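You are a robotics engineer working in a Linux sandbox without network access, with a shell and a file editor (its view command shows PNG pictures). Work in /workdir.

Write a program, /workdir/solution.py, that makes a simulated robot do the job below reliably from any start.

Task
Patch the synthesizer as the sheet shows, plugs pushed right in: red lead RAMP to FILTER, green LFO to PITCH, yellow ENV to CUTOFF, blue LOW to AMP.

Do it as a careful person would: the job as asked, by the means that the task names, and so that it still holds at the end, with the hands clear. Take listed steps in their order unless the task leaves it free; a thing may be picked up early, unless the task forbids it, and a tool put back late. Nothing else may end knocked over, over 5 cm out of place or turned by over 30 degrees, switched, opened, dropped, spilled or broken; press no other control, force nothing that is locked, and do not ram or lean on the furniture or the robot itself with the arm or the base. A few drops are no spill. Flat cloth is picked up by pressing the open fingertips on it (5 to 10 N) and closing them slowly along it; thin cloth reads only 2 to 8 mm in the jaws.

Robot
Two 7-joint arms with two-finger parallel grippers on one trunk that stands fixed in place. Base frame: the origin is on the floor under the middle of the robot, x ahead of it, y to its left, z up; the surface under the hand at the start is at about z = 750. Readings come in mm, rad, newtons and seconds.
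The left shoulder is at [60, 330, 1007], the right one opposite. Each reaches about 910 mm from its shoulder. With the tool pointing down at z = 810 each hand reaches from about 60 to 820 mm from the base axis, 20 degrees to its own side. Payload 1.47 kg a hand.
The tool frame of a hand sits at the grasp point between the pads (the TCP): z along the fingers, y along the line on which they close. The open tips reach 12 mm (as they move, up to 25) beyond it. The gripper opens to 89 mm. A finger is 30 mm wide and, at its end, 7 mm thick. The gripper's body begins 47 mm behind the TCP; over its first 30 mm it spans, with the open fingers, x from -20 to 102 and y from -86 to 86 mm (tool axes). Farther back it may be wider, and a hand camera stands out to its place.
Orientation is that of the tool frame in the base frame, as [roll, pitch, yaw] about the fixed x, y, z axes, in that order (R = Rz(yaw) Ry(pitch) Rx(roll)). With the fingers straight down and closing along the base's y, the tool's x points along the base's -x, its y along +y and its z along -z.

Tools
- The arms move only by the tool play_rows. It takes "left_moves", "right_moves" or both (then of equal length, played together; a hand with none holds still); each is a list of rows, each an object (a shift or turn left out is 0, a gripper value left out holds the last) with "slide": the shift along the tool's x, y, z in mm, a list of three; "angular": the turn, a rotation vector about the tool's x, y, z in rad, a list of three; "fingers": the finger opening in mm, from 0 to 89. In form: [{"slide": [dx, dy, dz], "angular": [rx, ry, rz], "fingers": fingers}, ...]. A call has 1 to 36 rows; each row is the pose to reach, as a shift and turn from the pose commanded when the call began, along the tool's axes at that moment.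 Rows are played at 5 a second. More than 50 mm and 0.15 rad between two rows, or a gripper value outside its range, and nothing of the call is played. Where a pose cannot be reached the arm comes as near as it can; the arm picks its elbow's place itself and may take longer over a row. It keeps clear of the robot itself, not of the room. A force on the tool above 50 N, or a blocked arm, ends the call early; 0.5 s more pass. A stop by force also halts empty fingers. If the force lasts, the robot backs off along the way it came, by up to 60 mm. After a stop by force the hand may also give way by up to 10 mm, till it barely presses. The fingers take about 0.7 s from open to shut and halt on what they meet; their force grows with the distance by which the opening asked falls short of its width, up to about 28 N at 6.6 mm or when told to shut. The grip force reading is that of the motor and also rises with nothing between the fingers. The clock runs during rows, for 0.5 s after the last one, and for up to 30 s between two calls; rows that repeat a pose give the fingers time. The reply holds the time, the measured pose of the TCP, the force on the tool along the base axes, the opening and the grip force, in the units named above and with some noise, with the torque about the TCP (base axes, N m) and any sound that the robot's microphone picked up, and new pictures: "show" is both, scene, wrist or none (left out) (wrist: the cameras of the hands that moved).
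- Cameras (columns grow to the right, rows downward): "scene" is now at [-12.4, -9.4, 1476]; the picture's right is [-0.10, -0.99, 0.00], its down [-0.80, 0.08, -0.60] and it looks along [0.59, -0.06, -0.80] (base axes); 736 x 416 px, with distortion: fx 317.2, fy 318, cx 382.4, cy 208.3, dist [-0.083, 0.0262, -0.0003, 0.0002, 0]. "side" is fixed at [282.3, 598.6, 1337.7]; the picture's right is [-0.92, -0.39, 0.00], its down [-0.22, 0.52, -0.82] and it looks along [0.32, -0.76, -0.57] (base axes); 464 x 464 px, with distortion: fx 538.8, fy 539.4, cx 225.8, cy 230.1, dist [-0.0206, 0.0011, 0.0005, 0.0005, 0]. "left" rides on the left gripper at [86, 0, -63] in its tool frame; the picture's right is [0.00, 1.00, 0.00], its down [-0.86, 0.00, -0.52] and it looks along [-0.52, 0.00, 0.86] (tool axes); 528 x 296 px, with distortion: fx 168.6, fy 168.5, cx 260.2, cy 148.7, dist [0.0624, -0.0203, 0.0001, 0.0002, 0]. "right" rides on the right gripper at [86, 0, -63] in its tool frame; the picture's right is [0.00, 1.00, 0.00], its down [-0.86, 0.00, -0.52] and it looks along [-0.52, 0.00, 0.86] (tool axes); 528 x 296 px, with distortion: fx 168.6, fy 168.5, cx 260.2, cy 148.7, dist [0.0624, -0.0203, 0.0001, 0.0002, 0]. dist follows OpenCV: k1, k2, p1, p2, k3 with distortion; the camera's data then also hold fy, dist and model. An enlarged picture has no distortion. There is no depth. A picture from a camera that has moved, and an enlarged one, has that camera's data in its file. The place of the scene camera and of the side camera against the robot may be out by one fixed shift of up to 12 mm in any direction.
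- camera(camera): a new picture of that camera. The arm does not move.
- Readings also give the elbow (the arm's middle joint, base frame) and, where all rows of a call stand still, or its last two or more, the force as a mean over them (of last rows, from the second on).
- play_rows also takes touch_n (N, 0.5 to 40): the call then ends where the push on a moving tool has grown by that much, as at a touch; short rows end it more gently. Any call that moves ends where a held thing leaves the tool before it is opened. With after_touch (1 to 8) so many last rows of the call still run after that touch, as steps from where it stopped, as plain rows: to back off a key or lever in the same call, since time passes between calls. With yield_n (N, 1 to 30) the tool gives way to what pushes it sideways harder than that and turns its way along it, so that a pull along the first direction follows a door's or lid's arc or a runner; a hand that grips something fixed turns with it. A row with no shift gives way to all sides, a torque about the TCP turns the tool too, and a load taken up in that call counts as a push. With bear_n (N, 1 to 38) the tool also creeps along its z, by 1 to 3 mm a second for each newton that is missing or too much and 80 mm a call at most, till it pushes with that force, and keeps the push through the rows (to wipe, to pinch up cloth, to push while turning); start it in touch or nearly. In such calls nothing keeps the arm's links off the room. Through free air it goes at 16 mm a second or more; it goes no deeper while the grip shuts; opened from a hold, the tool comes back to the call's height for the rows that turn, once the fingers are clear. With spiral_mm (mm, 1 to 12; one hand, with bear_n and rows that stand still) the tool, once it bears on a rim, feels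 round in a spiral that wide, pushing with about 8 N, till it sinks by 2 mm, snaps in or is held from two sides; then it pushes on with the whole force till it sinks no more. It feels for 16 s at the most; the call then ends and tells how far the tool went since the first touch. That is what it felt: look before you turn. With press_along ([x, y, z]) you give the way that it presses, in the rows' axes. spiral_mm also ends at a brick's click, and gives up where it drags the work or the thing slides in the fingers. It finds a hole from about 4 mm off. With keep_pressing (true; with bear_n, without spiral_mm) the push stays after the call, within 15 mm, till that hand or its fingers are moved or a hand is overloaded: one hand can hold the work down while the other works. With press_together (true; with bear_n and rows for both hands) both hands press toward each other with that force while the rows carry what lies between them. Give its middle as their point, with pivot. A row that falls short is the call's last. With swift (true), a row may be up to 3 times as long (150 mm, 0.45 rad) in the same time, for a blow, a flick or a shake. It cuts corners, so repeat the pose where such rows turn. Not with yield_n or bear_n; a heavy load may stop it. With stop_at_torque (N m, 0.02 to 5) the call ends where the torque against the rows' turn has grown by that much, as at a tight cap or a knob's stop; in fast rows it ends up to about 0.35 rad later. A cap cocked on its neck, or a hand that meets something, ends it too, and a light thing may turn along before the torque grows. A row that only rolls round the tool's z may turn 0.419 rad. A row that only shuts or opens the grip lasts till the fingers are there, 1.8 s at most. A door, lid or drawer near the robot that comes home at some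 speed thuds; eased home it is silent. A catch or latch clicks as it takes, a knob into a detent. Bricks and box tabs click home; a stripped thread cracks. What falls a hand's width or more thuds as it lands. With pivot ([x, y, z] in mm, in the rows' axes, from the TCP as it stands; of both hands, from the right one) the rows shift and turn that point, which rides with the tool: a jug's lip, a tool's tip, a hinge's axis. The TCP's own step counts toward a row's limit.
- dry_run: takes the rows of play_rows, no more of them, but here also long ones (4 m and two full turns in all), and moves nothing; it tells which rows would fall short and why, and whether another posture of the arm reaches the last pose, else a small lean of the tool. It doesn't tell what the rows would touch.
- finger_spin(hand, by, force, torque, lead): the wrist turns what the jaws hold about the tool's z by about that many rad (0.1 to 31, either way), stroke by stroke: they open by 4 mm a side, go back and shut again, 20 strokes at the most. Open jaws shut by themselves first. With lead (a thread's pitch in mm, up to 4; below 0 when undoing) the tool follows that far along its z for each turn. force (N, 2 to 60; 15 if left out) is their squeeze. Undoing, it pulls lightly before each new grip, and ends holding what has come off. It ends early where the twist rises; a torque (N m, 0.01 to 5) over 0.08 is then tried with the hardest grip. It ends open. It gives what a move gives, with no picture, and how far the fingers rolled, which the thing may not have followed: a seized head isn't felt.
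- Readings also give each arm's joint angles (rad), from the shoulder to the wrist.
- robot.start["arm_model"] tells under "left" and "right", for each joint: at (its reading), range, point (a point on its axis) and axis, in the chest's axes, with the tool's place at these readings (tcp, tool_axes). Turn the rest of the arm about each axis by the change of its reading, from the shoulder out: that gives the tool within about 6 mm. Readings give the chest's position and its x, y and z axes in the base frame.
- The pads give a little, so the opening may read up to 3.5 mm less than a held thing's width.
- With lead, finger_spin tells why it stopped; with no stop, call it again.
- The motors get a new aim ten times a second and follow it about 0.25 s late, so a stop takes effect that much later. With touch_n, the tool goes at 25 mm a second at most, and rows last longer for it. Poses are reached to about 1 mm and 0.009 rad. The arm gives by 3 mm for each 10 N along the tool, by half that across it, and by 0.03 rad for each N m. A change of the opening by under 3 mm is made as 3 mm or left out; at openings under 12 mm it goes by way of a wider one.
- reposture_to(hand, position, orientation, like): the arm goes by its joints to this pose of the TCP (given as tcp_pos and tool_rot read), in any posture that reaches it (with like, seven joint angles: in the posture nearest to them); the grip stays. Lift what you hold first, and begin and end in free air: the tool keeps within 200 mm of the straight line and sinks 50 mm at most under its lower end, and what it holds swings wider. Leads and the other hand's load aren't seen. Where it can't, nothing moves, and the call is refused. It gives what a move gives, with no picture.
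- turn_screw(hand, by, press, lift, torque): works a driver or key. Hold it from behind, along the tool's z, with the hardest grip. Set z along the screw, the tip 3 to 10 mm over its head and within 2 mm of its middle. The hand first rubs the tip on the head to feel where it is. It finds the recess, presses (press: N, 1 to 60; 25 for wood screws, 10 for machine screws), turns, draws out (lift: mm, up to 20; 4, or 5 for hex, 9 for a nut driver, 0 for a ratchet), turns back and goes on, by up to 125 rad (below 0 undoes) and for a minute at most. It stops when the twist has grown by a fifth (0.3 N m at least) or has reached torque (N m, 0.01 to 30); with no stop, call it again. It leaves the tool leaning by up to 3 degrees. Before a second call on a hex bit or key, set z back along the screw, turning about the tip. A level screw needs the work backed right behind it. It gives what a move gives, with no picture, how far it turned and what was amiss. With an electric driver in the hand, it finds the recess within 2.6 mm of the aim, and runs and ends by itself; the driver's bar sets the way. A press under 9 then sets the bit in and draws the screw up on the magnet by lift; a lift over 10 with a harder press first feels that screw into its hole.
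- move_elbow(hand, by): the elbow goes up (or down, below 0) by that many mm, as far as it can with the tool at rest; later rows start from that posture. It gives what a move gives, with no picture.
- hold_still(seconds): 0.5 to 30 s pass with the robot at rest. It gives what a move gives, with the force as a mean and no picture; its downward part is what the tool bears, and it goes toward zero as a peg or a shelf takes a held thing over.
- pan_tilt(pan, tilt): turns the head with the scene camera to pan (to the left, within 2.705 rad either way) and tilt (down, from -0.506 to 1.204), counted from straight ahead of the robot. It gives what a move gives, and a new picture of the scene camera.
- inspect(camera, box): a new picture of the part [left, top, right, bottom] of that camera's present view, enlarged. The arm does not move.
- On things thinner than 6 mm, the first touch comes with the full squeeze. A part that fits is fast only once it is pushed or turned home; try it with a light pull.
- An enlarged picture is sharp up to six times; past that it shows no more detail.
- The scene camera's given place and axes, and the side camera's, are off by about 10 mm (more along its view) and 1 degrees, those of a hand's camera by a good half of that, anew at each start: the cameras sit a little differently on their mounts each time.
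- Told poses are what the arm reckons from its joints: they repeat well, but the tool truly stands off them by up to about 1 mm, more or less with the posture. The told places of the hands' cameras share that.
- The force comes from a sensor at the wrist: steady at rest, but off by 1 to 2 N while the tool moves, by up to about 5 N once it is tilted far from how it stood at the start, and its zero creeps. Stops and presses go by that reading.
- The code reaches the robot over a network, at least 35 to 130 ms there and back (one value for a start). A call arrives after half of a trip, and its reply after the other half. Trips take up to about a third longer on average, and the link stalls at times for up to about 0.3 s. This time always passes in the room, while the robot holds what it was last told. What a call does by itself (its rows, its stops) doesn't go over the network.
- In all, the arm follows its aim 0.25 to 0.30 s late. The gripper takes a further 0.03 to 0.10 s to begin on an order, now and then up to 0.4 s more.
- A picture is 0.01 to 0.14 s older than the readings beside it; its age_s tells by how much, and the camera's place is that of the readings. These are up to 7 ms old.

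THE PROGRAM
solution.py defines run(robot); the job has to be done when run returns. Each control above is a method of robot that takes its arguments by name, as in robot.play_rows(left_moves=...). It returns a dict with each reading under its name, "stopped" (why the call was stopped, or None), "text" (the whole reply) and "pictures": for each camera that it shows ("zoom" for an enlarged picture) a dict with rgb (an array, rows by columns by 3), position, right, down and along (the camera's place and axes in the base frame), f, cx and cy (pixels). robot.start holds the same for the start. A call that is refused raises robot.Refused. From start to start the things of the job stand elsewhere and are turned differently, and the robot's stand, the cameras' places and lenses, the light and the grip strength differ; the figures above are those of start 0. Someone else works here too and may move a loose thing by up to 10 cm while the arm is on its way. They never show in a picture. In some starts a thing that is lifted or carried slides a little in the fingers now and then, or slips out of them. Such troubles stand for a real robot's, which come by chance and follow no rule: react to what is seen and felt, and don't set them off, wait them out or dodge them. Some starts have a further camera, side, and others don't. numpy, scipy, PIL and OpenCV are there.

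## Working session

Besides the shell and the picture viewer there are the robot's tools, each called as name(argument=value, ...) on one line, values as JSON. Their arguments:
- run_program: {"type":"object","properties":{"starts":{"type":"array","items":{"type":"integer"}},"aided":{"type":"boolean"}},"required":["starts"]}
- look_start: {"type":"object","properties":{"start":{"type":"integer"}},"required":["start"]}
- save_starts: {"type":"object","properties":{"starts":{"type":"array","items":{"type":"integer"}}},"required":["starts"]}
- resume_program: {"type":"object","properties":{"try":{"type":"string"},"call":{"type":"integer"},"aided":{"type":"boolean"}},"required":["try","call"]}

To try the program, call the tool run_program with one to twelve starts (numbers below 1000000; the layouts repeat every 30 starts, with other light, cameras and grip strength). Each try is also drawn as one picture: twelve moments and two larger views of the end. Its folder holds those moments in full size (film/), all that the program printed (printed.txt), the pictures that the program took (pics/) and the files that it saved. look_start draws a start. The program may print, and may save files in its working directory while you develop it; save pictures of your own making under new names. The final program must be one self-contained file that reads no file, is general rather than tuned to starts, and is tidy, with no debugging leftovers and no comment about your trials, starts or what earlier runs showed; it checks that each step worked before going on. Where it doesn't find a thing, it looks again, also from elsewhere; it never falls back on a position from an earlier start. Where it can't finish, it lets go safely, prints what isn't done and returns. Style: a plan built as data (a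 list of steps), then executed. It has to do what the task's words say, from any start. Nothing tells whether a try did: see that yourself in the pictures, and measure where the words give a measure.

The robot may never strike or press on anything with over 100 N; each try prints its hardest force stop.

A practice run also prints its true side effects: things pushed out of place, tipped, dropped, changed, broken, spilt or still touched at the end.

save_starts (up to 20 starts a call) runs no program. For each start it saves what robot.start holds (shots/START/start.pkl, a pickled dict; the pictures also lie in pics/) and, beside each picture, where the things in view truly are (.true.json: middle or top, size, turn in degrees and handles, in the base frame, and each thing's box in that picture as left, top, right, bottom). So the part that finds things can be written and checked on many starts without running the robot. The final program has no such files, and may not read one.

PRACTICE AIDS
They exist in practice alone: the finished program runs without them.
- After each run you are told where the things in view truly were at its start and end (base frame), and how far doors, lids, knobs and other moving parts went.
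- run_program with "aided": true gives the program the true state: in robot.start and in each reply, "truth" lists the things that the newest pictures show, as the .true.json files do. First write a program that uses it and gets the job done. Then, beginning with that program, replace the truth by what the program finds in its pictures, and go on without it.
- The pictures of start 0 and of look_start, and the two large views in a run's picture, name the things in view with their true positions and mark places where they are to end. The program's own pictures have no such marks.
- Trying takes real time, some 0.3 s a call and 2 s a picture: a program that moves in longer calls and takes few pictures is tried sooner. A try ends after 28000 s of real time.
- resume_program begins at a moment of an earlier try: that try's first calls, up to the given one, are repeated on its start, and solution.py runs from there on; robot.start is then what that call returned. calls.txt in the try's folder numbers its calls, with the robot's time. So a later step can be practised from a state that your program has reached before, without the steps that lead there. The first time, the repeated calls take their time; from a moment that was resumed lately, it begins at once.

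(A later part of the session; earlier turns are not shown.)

```bash
cd /workdir; sed -n 1090,1480p solution.py
```

```text
    for first in map(fitted, guesses):
        plug = max(first, fitted(end_for_end(first)), key=lambda fit: sum(s.likeness(fit) for s in silhouettes))
        seated = any(dist(middle(plug), middle(bench.socket(jack))) < 2 * RADIUS for jack in bench.seated)
        if not seated and sum(silhouette.likeness(plug) > LIKE_A_PLUG for silhouette in silhouettes) >= 2:
            return plug
    raise Trouble("the hand's camera does not show the plug where it was seen")


def measure_held(silhouette, plug, across):
    """The plug that the hand's camera shows between the pads, near the one expected; they close along `across`."""
    def doubts(fit):
        shift = middle(fit) - middle(plug)
        return [shift @ across, fit.tail @ across / 0.03, *(shift / 3), *((fit.tail - plug.tail) / 0.3)]
    return fit_plug([silhouette], plug, doubts)[0]


# ---------------------------------------------------------------- the job

class Job:
    """The robot at its bench, and the things it can do there.

    misses holds the places and hands of grasps that failed, refusals the jacks and finger directions of
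    pushes that failed, laid the far ends laid out so far, and blocked the jacks that a cord may lie on.
    """

    WHOLE_TABLE = around(np.array([560.0, 0.0, 780.0]), 300, 520)
    # Looks at the panel for a hand's camera: azimuths (as for the left hand), tilts, and the distance.
    STATIONS = [((-75, -60, -45), (70, 60), 250), ((-90, -60, -30), (5, 15, 25), 210), ((45, 30, 15), (60, 50), 230)]

    def __init__(self, robot):
        self.link, self.scene, self.pans = Link(robot), None, cycle((0.0, -0.25, 0.25))
        self.hands = [Hand(self.link, side) for side in SIDES]
        right = self.hands[1]
        self.bench = Bench(wall=min(right.read("elbow")[1] - 72, right.arm.point[1, 1] - 135))
        self.ready, self.misses, self.refusals, self.laid, self.blocked = False, [], [], [], set()

    def other(self, hand):
        return self.hands[hand is self.hands[0]]

    def boxes(self, hand):
        """All that this hand has to keep clear of."""
        return self.bench.obstacles() + self.other(hand).boxes()

    def among_loops(self, pos, rot):
        """A cost for poses in which a hand may hook the loop of a seated lead."""
        return np.maximum(-gaps(placed(Hand.COARSE, pos, rot), self.bench.loops()).min(1), 0) / 12

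    def go(self, hand, chains, costs=None, extra=None):
        """Take a hand to the first pose of the best chain of poses, and give that chain's index."""
        costs = np.zeros(len(chains)) if costs is None else costs
        return hand.travel(chains, costs, self.boxes(hand), extra or self.among_loops)

    def park(self, hand):
        """Take an empty hand up and aside, out of the other arm's way and the scene camera's view of the table."""
        place = np.array([340.0, hand.sign * 345.0, 1130.0])
        if dist(hand.pose[0], place) > 20:
            self.rise(hand)
            hand.travel([[(place, tool_axes(0, 0))]], [0.0], self.boxes(hand), self.among_loops, elbow_out=460.0)

    def rise(self, hand):
        """Take a hand up above the table and the leads' loops; if it hooks one, draw it out and go on."""
        height = TABLE_Z + (CASE_HEIGHT + LOOP + 30 if self.bench.seated else 200)
        for _ in range(3):
            pos = hand.pose[0]
            if pos[2] > height - 10 or not hand.shift((height - pos[2]) * UP, touch=GENTLE):
                return
            hand.shift(-25 * UP, touch=GENTLE)
            hand.shift(-50 * hand.pose[1][:, 2], touch=GENTLE)

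    # ---- looking

    def find_panel(self):
        """Search the whole table for the panel; give a view of the table and one of the panel.

        Where the leads hide too much of it from the scene camera, a hand's camera looks from above.
        """
        panel, wide = self.bench.panel, self.scene.look(self.WHOLE_TABLE)
        pose = panel.search(wide, np.array([580.0, 0.0, 0.0]), 330, 40 * DEG)
        if pose is None:
            raise Trouble("the synthesizer is not in view")
        close = self.scene.look(panel.outline(35, pose))
        sighting = panel.sight(close, pose[:3], 60)
        if sighting is None and panel.calibrated:
            hand, view = self.look_down(panel.to_base(np.zeros(3), pose), 400, 150)
            self.park(hand)
            sighting = panel.sight(view, pose[:3], 25)
        if sighting is None:
            raise Trouble("the synthesizer's jacks are not in view")
        panel.pose = sighting[0]
        return wide, close

    def views_around(self, hand):
        """Views of the panel from several sides, by a hand's camera."""
        panel = self.bench.panel
        for azimuths, tilts, distance in self.STATIONS:
            ways = list(product(enumerate(azimuths), enumerate(tilts)))
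            axes = [tool_axes(panel.yaw + hand.sign * azimuth * DEG, tilt * DEG) for (_, azimuth), (_, tilt) in ways]
            self.go(hand, [[hand.camera.aim(panel.to_base([-20, 0, 0]), distance, rot)] for rot in axes],
                    [(i + j) / 2 for (i, _), (j, _) in ways])
            yield hand.camera.look(panel.outline(25))
        self.park(hand)

    def calibrate(self):
        """Look at the panel from all sides, and fit the cameras' mountings to its known pattern."""
        bench = self.bench
        panel = bench.panel = Panel()
        picture = self.link.call("pan_tilt", pan=next(self.pans), tilt=0.9)["pictures"]["scene"]
        self.scene = Camera(self.link, "scene", picture)
        wide, close = self.find_panel()
        bench.wall = panel.pose[1] - WALL_AWAY
        bench.find_leads(wide)
        seen = [(close, panel.sight(close, panel.pose, 15))]
        views = [view for hand in self.hands for view in self.views_around(hand)]
        poses = [sighting[0] for view in views if (sighting := panel.sight(view, panel.pose, 90))]
        panel.pose = np.median(poses or [panel.pose], 0)
        seen += [(view, panel.sight(view, panel.pose, 25)) for view in views]
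        for stage in range(3):
            if stage:
                seen = [(view, panel.sight(view, panel.pose, 15)) for view, _ in seen]
            sightings = [(view, *sighting[1:]) for view, sighting in seen if sighting]
            counts = Counter(view.camera for view, _, _ in sightings)
            if not counts[self.scene] or min(counts[hand.camera] for hand in self.hands) < 2:
                raise Trouble("the panel was seen too seldom to calibrate the cameras")
            if panel.calibrate(sightings) > panel.TOLERANCE:
                raise Trouble("the views of the panel do not agree")
            if stage == 1:
                panel.learn(sightings)
        bench.edge, bench.wall = panel.pose[:2] - (EDGE_AWAY, WALL_AWAY)
        self.ready = True

    def survey(self):
        """See where the synthesizer and the leads are and which plugs are in.

        If that fails while the panel is still bare, the cameras are to be calibrated anew.
        """
        bench, self.ready = self.bench, bool(self.bench.entered)
        wide, close = self.find_panel()
        bench.check_seated(close)
        bench.find_leads(wide)
        self.ready = True

    def take_stock(self):
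        """Open the hands, take them clear and look at the table."""
        for hand in self.hands:
            self.set_down(hand, hand.pose[0] * [1, 1, 0] + TABLE_Z * UP, hand.pose[1])
            if not 18 < hand.read("opening") < 40:
                hand.grip(30)
            self.park(hand)
        if self.ready:
            self.survey()

    def look_down(self, target, height, size):
        """Look straight down at a place with the hand that gets there best; give that hand and the view."""
        def effort(hand):
            chains = [[pose] for pose in hand.camera.above(target, height)]
            return hand.efforts(chains, self.boxes(hand)).min() - hand.sign * self.bench.panel.to_panel(target)[1] / 100

        hand = min(self.hands, key=effort)
        self.park(self.other(hand))
        poses = hand.camera.above(target, height)
        self.go(hand, [[pose] for pose in poses])
        return hand, hand.camera.look(around(target, size))

    def seek(self, colour):
        """Look round the synthesizer from above for a loose plug; give the likeliest."""
        bench, spotted = self.bench, []
        for x, y in ((-60, 0), (60, 190), (60, -190), (-220, 190), (-220, -190)):
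            target = bench.panel.to_base([x, y, -CASE_HEIGHT])
            hand, view = self.look_down(target, 400, 190)
            spotted += [(likeness, plug) for likeness, plug in bench.spot(Silhouette(view, colour, target))
                        if dist(plug.shoulder, target) < 260]
            if any(likeness > LIKE_A_PLUG for likeness, _ in spotted):
                break
        self.park(hand)
        if not spotted:
            raise Trouble(f"no loose {colour} plug is to be seen")
        return max(spotted, key=lambda item: item[0])[1]

    # ---- planning

    def seats(self, held, move):
        """Poses that seat a held plug and leave the fingers a way out: their costs, and chains that lead to them.

        A lead's loop falls ahead of the hand that brings its second plug, and should not cover a jack still needed.
        """
        bench, costs, chains = self.bench, [], []
        case, things = bench.case() + bench.furniture(), bench.things(bench.socket(move.jack))
        things += plug_boxes(bench.socket(move.partner)) * move.tied
        loop_weight = (3 if move.tied else 0.5) * (move.colour != PATCH[-1][0])
        for azimuth in np.arange(-105, 106, 7.5) * DEG:
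            pos, rot = pose_for(held, bench.socket(move.jack), heading(bench.panel.yaw + azimuth - np.pi / 2))
            points = placed(hull(RELEASE), pos + np.outer((0, 0.5, 1), way_out(rot)), rot)
            gap = min(gaps(points, things).min(), 3 * gaps(points, case).min())
            if gap > 2:
                refused = sum(jack == move.jack and way @ forward(rot) > 0.9 for jack, way in self.refusals)
                astray = max(abs(azimuth - loop_side(move)) - 40 * DEG, 0)
                costs.append(max(12 - gap, 0) / 4 + loop_weight * astray + min(refused, 2))
                chains.append([(pos + HOVER * UP, rot), (pos, rot)])
        return np.array(costs), chains

    def seat_cost(self, hand, lean, move):
        """The cost of going on to the jack with a plug held at this lean; DETOUR at the most."""
        costs, chains = self.seats(plug_in_hand(lean, 6.0, PAD_START), move)
        return min([DETOUR, *(costs + hand.efforts(chains, self.bench.obstacles()))])

    def missed(self, plug):
        """The hands that have failed to take this plug."""
        return [hand for place, hand in self.misses if dist(place, middle(plug)) < 18]

    def best_grasp(self, hands, plugs, move):
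        """The best way for one of the hands to take one of the plugs, straight to the jack if it can; or None.

        A lead that may run under the synthesizer is left to the hand on its side, so that the other can help.
        """
        bench, ways = self.bench, []
        for plug in plugs:
            pads = spine(plug, (5, 20, 35))[:, None] + np.outer((-12, 0, 12), unit(np.cross(plug.tail, UP)))
            cost = 6 * bench.crowding(pads.reshape(-1, 3), move.colour, 14) + 2 * len(self.missed(plug))
            floor, boxes = min(bench.panel.table, underside(plug)) + 0.3, bench.case() + bench.things(plug)
            ways += [(cost + more, plug, grip) for more, grip in grips_for(plug, boxes, floor)]
        grasps = []
        for hand in hands:
            efforts = hand.efforts([grip_chain(grip, plug) for _, plug, grip in ways], self.boxes(hand))
            seat_cost = lru_cache(None)(lambda lean: self.seat_cost(hand, lean, move))
            handicap = sum(other is hand for _, other in self.misses)
            handicap += self.laying_cost(hand, move) if len(hands) > 1 and not move.tied else 0
            for (cost, plug, grip), effort in zip(ways, efforts):
                if effort < np.inf:
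                    across = not move.tied and hand.sign * bench.panel.to_panel(plug.shoulder)[1] < -20
                    onward = seat_cost(grip.lean) if grip.start == PAD_START else DETOUR
                    cost += effort + onward + 3 * across + handicap + (hand in self.missed(plug))
                    grasps.append(Grasp(cost, hand, plug, grip, onward < DETOUR))
        return min(grasps, key=lambda grasp: grasp.cost, default=None)

    def lying_costs(self, plugs, move):
        """How poor each of these places on the table is for a plug that is to be taken up for this move."""
        bench, grip = self.bench, Grip(12 * DEG, PAD_START, 0.0, 28, 6.0)
        chains = [grip_chain(grip, plug) for plug in plugs]
        costs = np.min([hand.efforts(chains, bench.obstacles()) + self.seat_cost(hand, grip.lean, move)
                        for hand in self.hands], 0)
        for i, plug in enumerate(plugs):
            line = spine(plug, np.linspace(-PIN, 90, 7))
            edge = min(line[:, :2].min(0) - (bench.edge, bench.wall + 120))
            gap = gaps(line, bench.case()).min()
            costs[i] += 5 * bench.crowding(line, move.colour, 50) + max(30 - edge, 0) / 20 + max(80 - gap, 0) / 15
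            costs[i] += np.inf if edge < 0 or gap < 10 else 0
        return costs

    def across_cord(self, seats, end):
        """A cost for each seating pose in which the hand would stand over the cord that trails to this end."""
        angles = np.array([abs(wrap(azimuth_of(end - pos) - azimuth_of(-rot[:, 2]))) for _, (pos, rot) in seats])
        return np.maximum(75 * DEG - angles, 0) * 5

    def layings(self, hand, held, move):
        """Ways to lay down the far end of a hanging lead: their costs, their chains of poses, and the ends laid."""
        bench, ways = self.bench, []
        floor = bench.socket(move.jack).shoulder * [1, 1, 0] + UP * (bench.panel.table + RADIUS)
        bearings, inward = np.arange(-54, 55, 9) * DEG, -hand.sign * 40 * DEG
        ends = [Plug(floor - 205 * tail, tail) for tail in map(heading, bench.panel.yaw + bearings)]
        costs = self.lying_costs(ends, Move(move.colour, move.partner, move.jack, True)) + np.abs(bearings) / 2
        for colour, earlier in self.laid:
            costs += [2 * (colour == move.colour and dist(end.shoulder, earlier) < 50) for end in ends]
        seat_costs, seats = self.seats(held, move)
        seat_costs += hand.efforts(seats, self.boxes(hand))
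        for cost, end in zip(np.minimum(costs, 50), ends):
            onward, ahead = min([(2 * DETOUR, 0.0), *zip(seat_costs + self.across_cord(seats, end.shoulder),
                                                         (azimuth_of(rot[:, 2]) for _, (_, rot) in seats))])
            for azimuth, more in ((ahead, 0.0), (ahead / 2, 0.5), (0.0, 1.0), (inward, 3.0), (2 * inward, 4.0)):
                tip = (spine(end, [-PIN - 10])[0] - 110 * heading(azimuth)) * [1, 1, 0]
                chain = [(tip + along * end.tail + z * UP, tool_axes(azimuth, 30 * DEG))
                         for along, z in ((-30, HANG - 20), (60, 1075), (160, 990))]
                ways.append((cost + onward + more, chain, end))
        return zip(*ways)

    def laying_cost(self, hand, move):
        """What it costs this hand to lay out a lead that has no end in a jack; DETOUR at the most."""
        costs, chains, _ = self.layings(hand, plug_in_hand(9 * DEG, 6.0, PAD_START), move)
        return min(DETOUR, *(costs + hand.efforts(chains, self.bench.obstacles())))

    # ---- taking hold

    def pick_up(self, grasp, move):
        """Look closely at a loose plug and take it; tell whether the hand can go on to the jack."""
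        bench, colour = self.bench, move.colour
        hand, seen = grasp.hand, grasp.plug
        self.misses.append((middle(seen), hand))
        chain = grip_chain(grasp.grip, seen)
        self.go(hand, [chain])

        def look(plug, size):
            return Silhouette(hand.camera.look(around(middle(plug), size)), colour, plug.shoulder)

        silhouettes = [look(seen, 60)]
        hand.slide(*chain[1])
        silhouettes.append(look(seen, 60))
        spotted = [(dist(middle(plug), middle(seen)), plug) for silhouette in silhouettes
                   for likeness, plug in spot_plugs(silhouette, lambda _: underside(seen)) if likeness > LIKE_A_PLUG]
        guesses = [plug for _, plug in sorted(spotted + [(25.0, seen)], key=lambda item: item[0])]
        plug = measure_plug(silhouettes, guesses, bench)
        others = [other for other in bench.loose[colour] if other is not seen]
        bench.loose[colour] = others + [plug]
        grasp = self.best_grasp([hand], [plug], move)
        if grasp is None:
            raise Trouble(f"there is no room for the fingers round the {colour} plug")
        pos, rot = grip_pose(grasp.grip, plug)
        if np.linalg.norm(turn_between(hand.pose[1], rot)) > 0.5:
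            self.go(hand, [[(pos + 120 * UP, rot), (pos, rot)]])
        hand.slide(pos + 100 * UP, rot)
        hand.grip(grasp.grip.opening)
        hand.feel_to(pos + 35 * UP, rot)
        self.close_on(hand, measure_plug(silhouettes + [look(plug, 45)], [plug], bench), grasp.grip)
        bench.loose[colour] = others
        return grasp.direct

    def close_on(self, hand, plug, grip):
        """Lower the open fingers round a plug, feeling for what it lies on, and shut them."""
        pos, rot = grip_pose(grip, plug)
        hand.feel_to(pos + 12 * UP, rot)
        clearance = placed(hull(grip.opening), pos, rot)[:, 2].min() - underside(plug)
        if hand.slide(pos - UP * (clearance + 2.5) * (clearance < 2.5), rot, step=1.5, touch=GENTLE):
            early = hand.pose[0][2] - (pos[2] - clearance)
            if early > 3.5:
                raise Trouble("a finger came down on something beside the plug")
            plug = Plug(plug.shoulder + UP * early, plug.tail)
            hand.shift(UP * 1.0)
        self.shut_on(hand, plug)

    def shut_on(self, hand, plug):
        opening = hand.grip(0)
        if abs(opening - 2 * RADIUS) > 2.5:
            raise Trouble(f"the fingers shut to {opening:.1f} mm, which is not a plug's barrel")
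        hand.take(plug)

    def unplug(self, move):
        """Pull a plug out of its jack and bring it before the synthesizer; give the hand."""
        bench, plug = self.bench, self.bench.socket(move.jack)
        front = -heading(bench.panel.yaw)
        costs, seats = self.seats(plug_in_hand(9 * DEG, 6.0, PAD_START), move)
        costs = costs + self.across_cord(seats, plug.shoulder + 200 * front)
        chains = [[(pos + way_out(rot) + lift * UP, rot) for lift in (110, 0)] + [(pos, rot)]
                  for _, (pos, rot) in seats]
        hand = min(self.hands, key=lambda hand: min([np.inf, *(costs + hand.efforts(chains, self.boxes(hand)))]))
        _, beside, seat = chains[self.go(hand, chains, costs)]
        self.refusals.append((move.jack, forward(seat[1])))
        hand.grip(RELEASE)
        hand.feel_to(*beside)
        was_home = move.jack in bench.home
        try:
            hand.feel_to(*seat)
            self.shut_on(hand, plug)
            hand.shift(42 * UP, step=2.0, touch=FIRM)
            if was_home and not self.link.heard("pop"):
                self.snaps(hand, seat[0])
                raise Trouble(f"the plug does not come out of {move.jack}")
        except Trouble:
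            if not was_home:
                bench.vacate(move.jack)
            self.let_go(hand)
            raise
        self.refusals.pop()
        bench.vacate(move.jack)
        hand.shift(90 * UP + 80 * front, step=12.0, touch=GENTLE)
        return hand

    def take_cord(self, colour):
        """Take a lead by its cord, near a plug that cannot be gripped; give the hand."""
        plug = min(self.bench.loose[colour], key=lambda plug: len(self.missed(plug)))
        away = 65 + 20 * len(self.missed(plug))
        self.misses.append((middle(plug), None))
        hand = self.pinch(middle(plug), [colour], away, 90)
        if hand is None:
            raise Trouble(f"there is no way to take hold of the {colour} lead")
        return hand

    def pinch(self, target, colours, away, slack):
        """Pinch a cord of one of these colours, about `away` from the target; give the hand, or None if none is there.

        The hand then counts as holding a plug that lies at the target, in line with the cord.
        """
        bench, ways = self.bench, []
        hand, view = self.look_down(target, 240, away + 60)
        points = {colour: Silhouette(view, colour, target).spread(target[2]) for colour in COLOURS}
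        coloured, boxes = np.vstack(list(points.values())), bench.case() + bench.things()
        for point, along in (strand for colour in colours for strand in strands(points[colour])):
            along = along * np.copysign(1, along @ (point - target))
            plug = Plug(point - along * (dist(point, target) + BARREL / 2), along)
            pos, off = point * [1, 1, 0] + UP * (bench.floor(point) + PAD_END + 8), abs(dist(point, target) - away)
            for rot in (tool_axes(azimuth_of(along) + back, 0) for back in (0, np.pi) if off < slack):
                x, y, _ = np.abs((coloured - point) @ rot).T
                crowded = ((x < PAD_HALF + 3) & (y > 6) & (y < RELEASE / 2 + 10)).sum() > 10
```

```bash
cd /workdir; sed -n 1480,1830p solution.py
```

```text
                crowded = ((x < PAD_HALF + 3) & (y > 6) & (y < RELEASE / 2 + 10)).sum() > 10
                gap = gaps(placed(hull(RELEASE), pos + np.outer((0, 20, 50), UP), rot), boxes).min()
                if gap > 0.5:
                    ways.append((off / 15 + 4 * crowded + max(6 - gap, 0) / 2, pos, rot, plug))
        if not ways:
            return None
        costs, places, axes, plugs = zip(*sorted(ways, key=lambda way: way[0])[:40])
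        best = self.go(hand, [[(pos + 120 * UP, rot), (pos, rot)] for pos, rot in zip(places, axes)], costs)
        hand.grip(RELEASE)
        hand.feel_to(places[best], axes[best])
        hand.shift(-12 * UP, step=1.0, touch=GENTLE)
        hand.shift(0.7 * UP)
        if not 1.5 < hand.grip(0) < 2 * RADIUS + 2:
            raise Trouble("the fingers missed the cord")
        hand.take(plugs[best])
        return hand

    def clear_jack(self, jack):
        """If a cord lies across a jack, lift it and let it fall to the back."""
        self.blocked.remove(jack)
        hand = self.pinch(self.bench.socket(jack).shoulder, set(self.bench.seated.values()), 0, 14)
        if hand is not None:
            hand.shift(120 * UP, step=6.0, touch=GENTLE)
            hand.shift(110 * heading(self.bench.panel.yaw), step=6.0, touch=GENTLE)
            hand.grip(30)
            hand.shift(80 * UP, touch=GENTLE)

    # ---- freeing a lead

    def raise_lead(self, hand, force):
        """Lift the held plug till its lead hangs, turning about the shoulder; tell whether the cord caught."""
        while hand.pose[0][2] < HANG - 10:
            pos, rot = hand.pose
            if pos[2] < TABLE_Z + 140:
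                goal = pos * [1, 1, 0] + UP * (TABLE_Z + 150), rot
            else:
                arm = pos - hand.arm.point[1]
                angle = min(HANG - pos[2], 110) / np.hypot(*arm[:2])
                swing = turn(unit(np.cross(arm, UP)) * angle)
                goal = pos - arm + swing @ arm, swing @ rot
            if hand.slide(*goal, step=12.0, touch=force):
                hand.shift(-15 * UP)
                return True
            if hand.pose[0][2] < pos[2] + 5:
                break
        return False

    def hold_case(self, hand, end):
        """Take the synthesizer's cheek on this hand's side by its front or back end."""
        panel = self.bench.panel
        rot, outward = tool_axes(panel.yaw + np.pi, 0), np.sign(end) * heading(panel.yaw)
        pos = panel.to_base([end, hand.sign * CHEEK_Y, -14]) + 25 * outward
        self.go(hand, [[(pos + 110 * UP, rot), (pos, rot)]])
        hand.feel_to(pos, rot)
        if not hand.slide(pos - 18 * outward, rot, step=1.5, touch=2.0) or not 7 < hand.grip(0) < 14:
            raise Trouble("the hand found no hold on the synthesizer's cheek")
        return outward

    def tip_case(self, hand, end):
        """Tip the synthesizer's front or back up with the other hand; tell whether this one's lead came free."""
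        helper = self.other(hand)
        outward, (pos, rot) = self.hold_case(helper, end), helper.pose
        try:
            for _ in range(3):
                helper.shift(12 * UP, step=2.0)
                if not self.raise_lead(hand, GENTLE):
                    return True
            return False
        finally:
            helper.slide(pos - 3 * UP, rot, step=2.0)
            helper.grip(30)
            helper.shift(15 * outward)
            self.park(helper)

    def lift(self, hand, move):
        """Lift the held plug, and with it a lead that has no end in a jack; tell whether that needed no hard pull.

        A hard pull may drag the synthesizer, so it is left till gentle ones have failed at both plugs.
        """
        taken_at = hand.pose
        try:
            if move.tied:
                toward = unit(self.bench.boot(move.partner) - hand.pose[0])
                caught = hand.shift(100 * UP + 20 * toward, step=12.0, touch=GENTLE)
            else:
                caught = (self.raise_lead(hand, GENTLE)
                          and not any(self.tip_case(hand, end) for end in (CASE_FRONT, CASE_BACK)))
            if caught and (move.tied or len(self.misses) < 4 or self.raise_lead(hand, 3 * GENTLE)):
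                raise Trouble("the cord is caught")
        except Trouble:
            self.set_down(hand, *taken_at)
            raise
        return not caught

    # ---- carrying

    def tether(self, hand, move):
        """A cost for poses that would pull on the lead's other end, or turn the held plug's boot down."""
        ends = [(spine(end, [-PIN - 20])[0], CORD - 30) for end in self.bench.loose[move.colour][:1]]
        if move.tied:
            ends = [(self.bench.boot(move.partner), TETHER)]

        def cost(pos, rot):
            boot, tail = placed(spine(hand.held, [BARREL + BOOT]), pos, rot)[:, 0], rot @ hand.held.tail
            pull = sum(np.maximum(dist(boot, end) - length, 0) for end, length in ends)
            return pull / 8 + 3 * np.maximum(-tail[:, 2] - 0.2, 0)
        return cost

    def hanging_from(self, hand):
        """A cost for poses from which the hanging lead would drag on the table or sweep over the synthesizer."""
        top = LOOP if self.bench.seated else 25
        zones = self.bench.things() + [self.bench.panel.box((-110, -150, -60), (110, 150, top))]

        def cost(pos, rot):
            cord = placed(spine(hand.held, [90]), pos, rot) - np.outer((150, 280, 400), UP)
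            return np.maximum(30 - gaps(cord, zones).min(1), 0) / 30 + np.maximum(HANG - 50 - pos[:, 2], 0) / 20
        return cost

    def lay_out(self, hand, move):
        """Lay the hanging lead's far end on the free table, with its tail toward the jack."""
        self.bench.loose[move.colour] = []
        costs, chains, ends = self.layings(hand, hand.held, move)
        best = self.go(hand, chains, costs, self.hanging_from(hand))
        hand.play([{}] * 8)
        for pose in chains[best][1:]:
            hand.slide(*pose, step=15.0)
        self.bench.loose[move.colour] = [ends[best]]
        self.laid.append((move.colour, ends[best].shoulder))

    def carry(self, hand, move):
        """Bring the held plug upright over its jack.

        A lead's second plug comes in level, so that the hand does not press down the loops of the other leads.
        """
        (costs, seats), tether = self.seats(hand.held, move), self.tether(hand, move)
        if not move.tied:
            costs = costs + self.across_cord(seats, self.bench.loose[move.colour][0].shoulder)
        if not move.tied or len(self.bench.seated) < 2:
            self.go(hand, seats, costs, tether)
            return
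        chains = [[(pos - length * forward(rot), rot), (pos, rot), seat] for (pos, rot), seat in seats
                  for length in RUN_IN]
        best = self.go(hand, chains, np.add.outer(costs, list(RUN_IN.values())).ravel(),
                       lambda *pose: tether(*pose) + self.among_loops(*pose))
        hand.slide(*chains[best][1], step=12.0)

    def set_down(self, hand, pos, rot):
        """Lower the held plug to about this pose, till it touches, and let go."""
        if hand.held is not None:
            if hand.pose[0][2] > pos[2] + 60:
                hand.slide(pos + 50 * UP, rot, step=12.0, touch=GENTLE)
            if not hand.slide(pos - 5 * UP, rot, step=3.0, touch=GENTLE):
                hand.shift((TABLE_Z - hand.pose[0][2]) * UP, step=3.0, touch=GENTLE)
            hand.shift(UP * 1.5)
            hand.grip(28)

    def put_down(self, hand, move):
        """Lay the held plug on the free table, easy to take again and with its cord unfolded, and let go."""
        if gaps(hand.pose[0], self.bench.loops()) < 0:
            hand.shift(-110 * hand.pose[1][:, 2], touch=GENTLE)
        bench, now, boot = self.bench, hand.plug, self.bench.boot(move.partner)
        plugs = [Plug(bench.panel.to_base([x, y, RADIUS - CASE_HEIGHT]), heading(azimuth * DEG))
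                 for x, y, azimuth in product(range(-290, -49, 40), range(-320, 321, 40), (-35, 0, 35))]
        plugs = [plug for plug in plugs if gaps(spine(plug, (0, 45, 90)), bench.case()).min() > 40
                 and (not move.tied or dist(spine(plug, [BARREL + BOOT])[0], boot) < TETHER - 35)]
        away = np.array([dist(plug.shoulder, now.shoulder) / 200 + dist(plug.tail, now.tail) / 2 for plug in plugs])
        if move.tied:
            away += [3 * dist(plug.tail, heading(azimuth_of(boot - plug.shoulder))) for plug in plugs]
        for other in bench.loose[move.colour]:
            away += [abs(170 - dist(plug.shoulder, other.shoulder)) / 40 for plug in plugs]
        near = np.argsort(away)[:80]
        plugs = [plugs[i] for i in near]
        costs = np.minimum(away[near] + self.lying_costs(plugs, move), 50)
        poses = [pose_for(hand.held, plug, np.cross(plug.tail, UP) * np.sign(hand.held.tail[0])) for plug in plugs]
        best = self.go(hand, [[(pos + 110 * UP, rot), (pos, rot)] for pos, rot in poses], costs,
                       self.tether(hand, move))
        self.set_down(hand, *poses[best])

    # ---- pushing in

    def sits_straight(self, hand, colour):
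        """Whether the hand's camera shows a plug between the pads, and not clearly turned from how it was taken."""
        plug = hand.plug
        silhouette = Silhouette(hand.camera.look(around(middle(plug), 25, 25, 25)), colour, plug.shoulder)
        fits = [plug] + [measure_held(silhouette, way, hand.pose[1][:, 1]) for way in (plug, end_for_end(plug))]
        straight = max(silhouette.likeness(fit) for fit in fits if fit.tail @ plug.tail > np.cos(18 * DEG))
        return 0.3 < max(map(silhouette.likeness, fits)) < max(straight + 0.22, 0.8)

    def aim(self, hand, move):
        """See how the plug sits between the pads and where the jack is; give the pose that seats the plug.

        After a failed try the synthesizer has just been surveyed anew, so a jack out of sight is then felt for.
        """
        place, (pos, rot) = self.bench.socket(move.jack).shoulder, hand.pose
        tried = move.jack in dict(self.refusals)
        self.refusals.append((move.jack, forward(rot)))
        if not self.sits_straight(hand, move.colour):
            raise Trouble(f"the {move.colour} plug has turned between the pads")
        for aside in (0, -7, 7):
            if aside:
                hand.slide(pos + aside * rot[:, 1] - 15 * UP, rot)
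            view = hand.camera.look(around(place, 55))
            if min(Silhouette(view, colour, place).depth(place[None])[0] for colour in COLOURS) < 12:
                self.blocked.add(move.jack)
            seen = self.bench.panel.see_jack(view, move.jack)
            if seen is not None:
                return pose_for(hand.held, Plug(seen, UP), rot[:, 1])
        if not (tried or move.jack in self.blocked):
            raise Trouble(f"the {move.jack} jack is not where it was")
        return pose_for(hand.held, Plug(place, UP), rot[:, 1])

    def find_hole(self, hand, pos, rot):
        """Feel the pin's tip into the jack, so lightly that the plug does not turn between the pads."""
        def inside():
            return hand.pose[0][2] - pos[2] < PIN - 7

        for aside in (0, 6, -6):
            start = pos + aside * forward(rot)
            hand.slide(start + (PIN + 5) * UP, rot, step=4.0, touch=GENTLE)
            hand.slide(start + 15 * UP, rot, step=0.8, touch=3.0)
            if inside() or hand.press(GENTLE, 7) or inside():
                return True
            hand.shift(6 * UP)
        return False

    def snaps(self, hand, pos):
        """Push the plug down firmly, feeling its way and then straight; tell whether it was heard to snap home."""
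        if hand.pose[0][2] > pos[2] + 14:
            hand.press(FIRM - 3, 5)
            if self.link.heard("snap"):
                return True
        hand.shift((pos[2] - GIVE - hand.pose[0][2]) * UP, step=1.0, touch=FIRM)
        return self.link.heard("snap")

    def push_home(self, hand, pos, colour):
        """Push the plug right in. If it stops short, it may be askew or a cord under a finger: grip it anew, higher."""
        if self.snaps(hand, pos):
            return True
        if not 0 < hand.pose[0][2] - pos[2] < PIN - 9 or not self.sits_straight(hand, colour):
            return False
        plug, higher = hand.plug, hand.pose[0] + 7 * UP
        hand.grip(RELEASE - 4)
        hand.shift(15 * UP, step=5.0)
        hand.slide(higher, step=5.0)
        self.shut_on(hand, plug)
        return self.snaps(hand, pos + 7 * UP)

    def let_go(self, hand):
        """Open the fingers round a seated plug and draw them off it."""
        hand.grip(RELEASE)
        hand.shift(way_out(hand.pose[1]), step=8.0)
        hand.shift(3 * way_out(hand.pose[1]) + 60 * UP, touch=GENTLE)

    def insert(self, hand, move):
        """Put the held plug into the jack below it, and let go."""
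        bench, (pos, rot) = self.bench, self.aim(hand, move)
        bench.entered[move.jack] = move.colour
        try:
            free = not hand.slide(pos + (PIN + 12) * UP, rot, step=12.0, touch=1.5 * GENTLE)
            home = free and self.find_hole(hand, pos, rot) and self.push_home(hand, pos, move.colour)
        except Trouble:
            self.let_go(hand)
            raise
        if not home:
            hand.shift(40 * UP, step=4.0)
            hand.slide(pos + 110 * UP, rot)
            bench.vacate(move.jack)
            raise Trouble(f"the {move.colour} plug did not snap into {move.jack}")
        bench.seated[move.jack] = move.colour
        bench.home.add(move.jack)
        self.refusals.pop()
        self.blocked.discard(move.jack)
        self.let_go(hand)

    def take_lead(self, move):
        """Take hold of a lead; give the hand, the move that is now due, and whether the hand can go on to its jack.

        A plug that is in its jack but not right in comes out first. If no loose plug can be gripped,
        the lead is to be laid out anew, held by its seated plug or by its cord.
        """
        loose = self.bench.loose
        if move.jack in self.bench.seated:
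            return self.unplug(move), move, False
        if not (loose[move.colour] or move.tied):
            loose[move.colour] = [self.seek(move.colour)]
        grasp = self.best_grasp(self.hands, [plug for plug in loose[move.colour] if len(self.missed(plug)) < 2], move)
        if grasp is not None:
            return grasp.hand, move, self.pick_up(grasp, move)
        if not move.tied:
            return self.take_cord(move.colour), move, False
        move = Move(move.colour, move.partner, move.jack, False)
        return self.unplug(move), move, True

    def plug_in(self, colour, jack, partner):
        """Put a plug of a lead into a jack, or do what has to come first; its other plug belongs into partner."""
        if jack in self.blocked and jack not in self.bench.seated:
            return self.clear_jack(jack)
        hand, move, direct = self.take_lead(Move(colour, jack, partner, partner in self.bench.seated))
        try:
            gently = self.lift(hand, move)
            if not move.tied:
                self.lay_out(hand, move)
            self.misses.clear()
            if direct and gently:
                self.carry(hand, move)
                self.insert(hand, move)
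        finally:
            if hand.held is not None:
                self.put_down(hand, move)

    def is_in(self, colour, jack, partner):
        return jack in self.bench.home

    def is_calibrated(self):
        return self.ready


# ---------------------------------------------------------------- the plan

Step = namedtuple("Step", "text act is_done arguments")
ATTEMPTS = 12


def make_plan():
    """The leads in their order. The jack in the front row comes first: it leaves the far end well clear of the case."""
    plan = [Step("calibrate the cameras on the synthesizer's panel", Job.calibrate, Job.is_calibrated, ())]
    for colour, back, front in PATCH:
        plan += [Step(f"push a {colour} plug into {jack}", Job.plug_in, Job.is_in, (colour, jack, partner))
                 for jack, partner in ((front, back), (back, front))]
    return plan


def run(robot):
    """Carry out the first step that is not done, till all are; a step that fails is tried again."""
    job, plan, attempts = Job(robot), make_plan(), Counter()
    todo = plan
    while todo and attempts[todo[0]] <= ATTEMPTS:
        try:
            job.take_stock()
            todo = [step for step in plan if not step.is_done(job, *step.arguments)]
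            if todo and attempts[todo[0]] < ATTEMPTS:
                todo[0].act(job, *todo[0].arguments)
        except (Trouble, ValueError, IndexError, cv2.error) as trouble:
            print(f"{todo[0].text}: {trouble}")
        attempts.update(todo[:1])
    print("Not done: " + "; ".join(step.text for step in todo) if todo else "The synthesizer is patched.")
```

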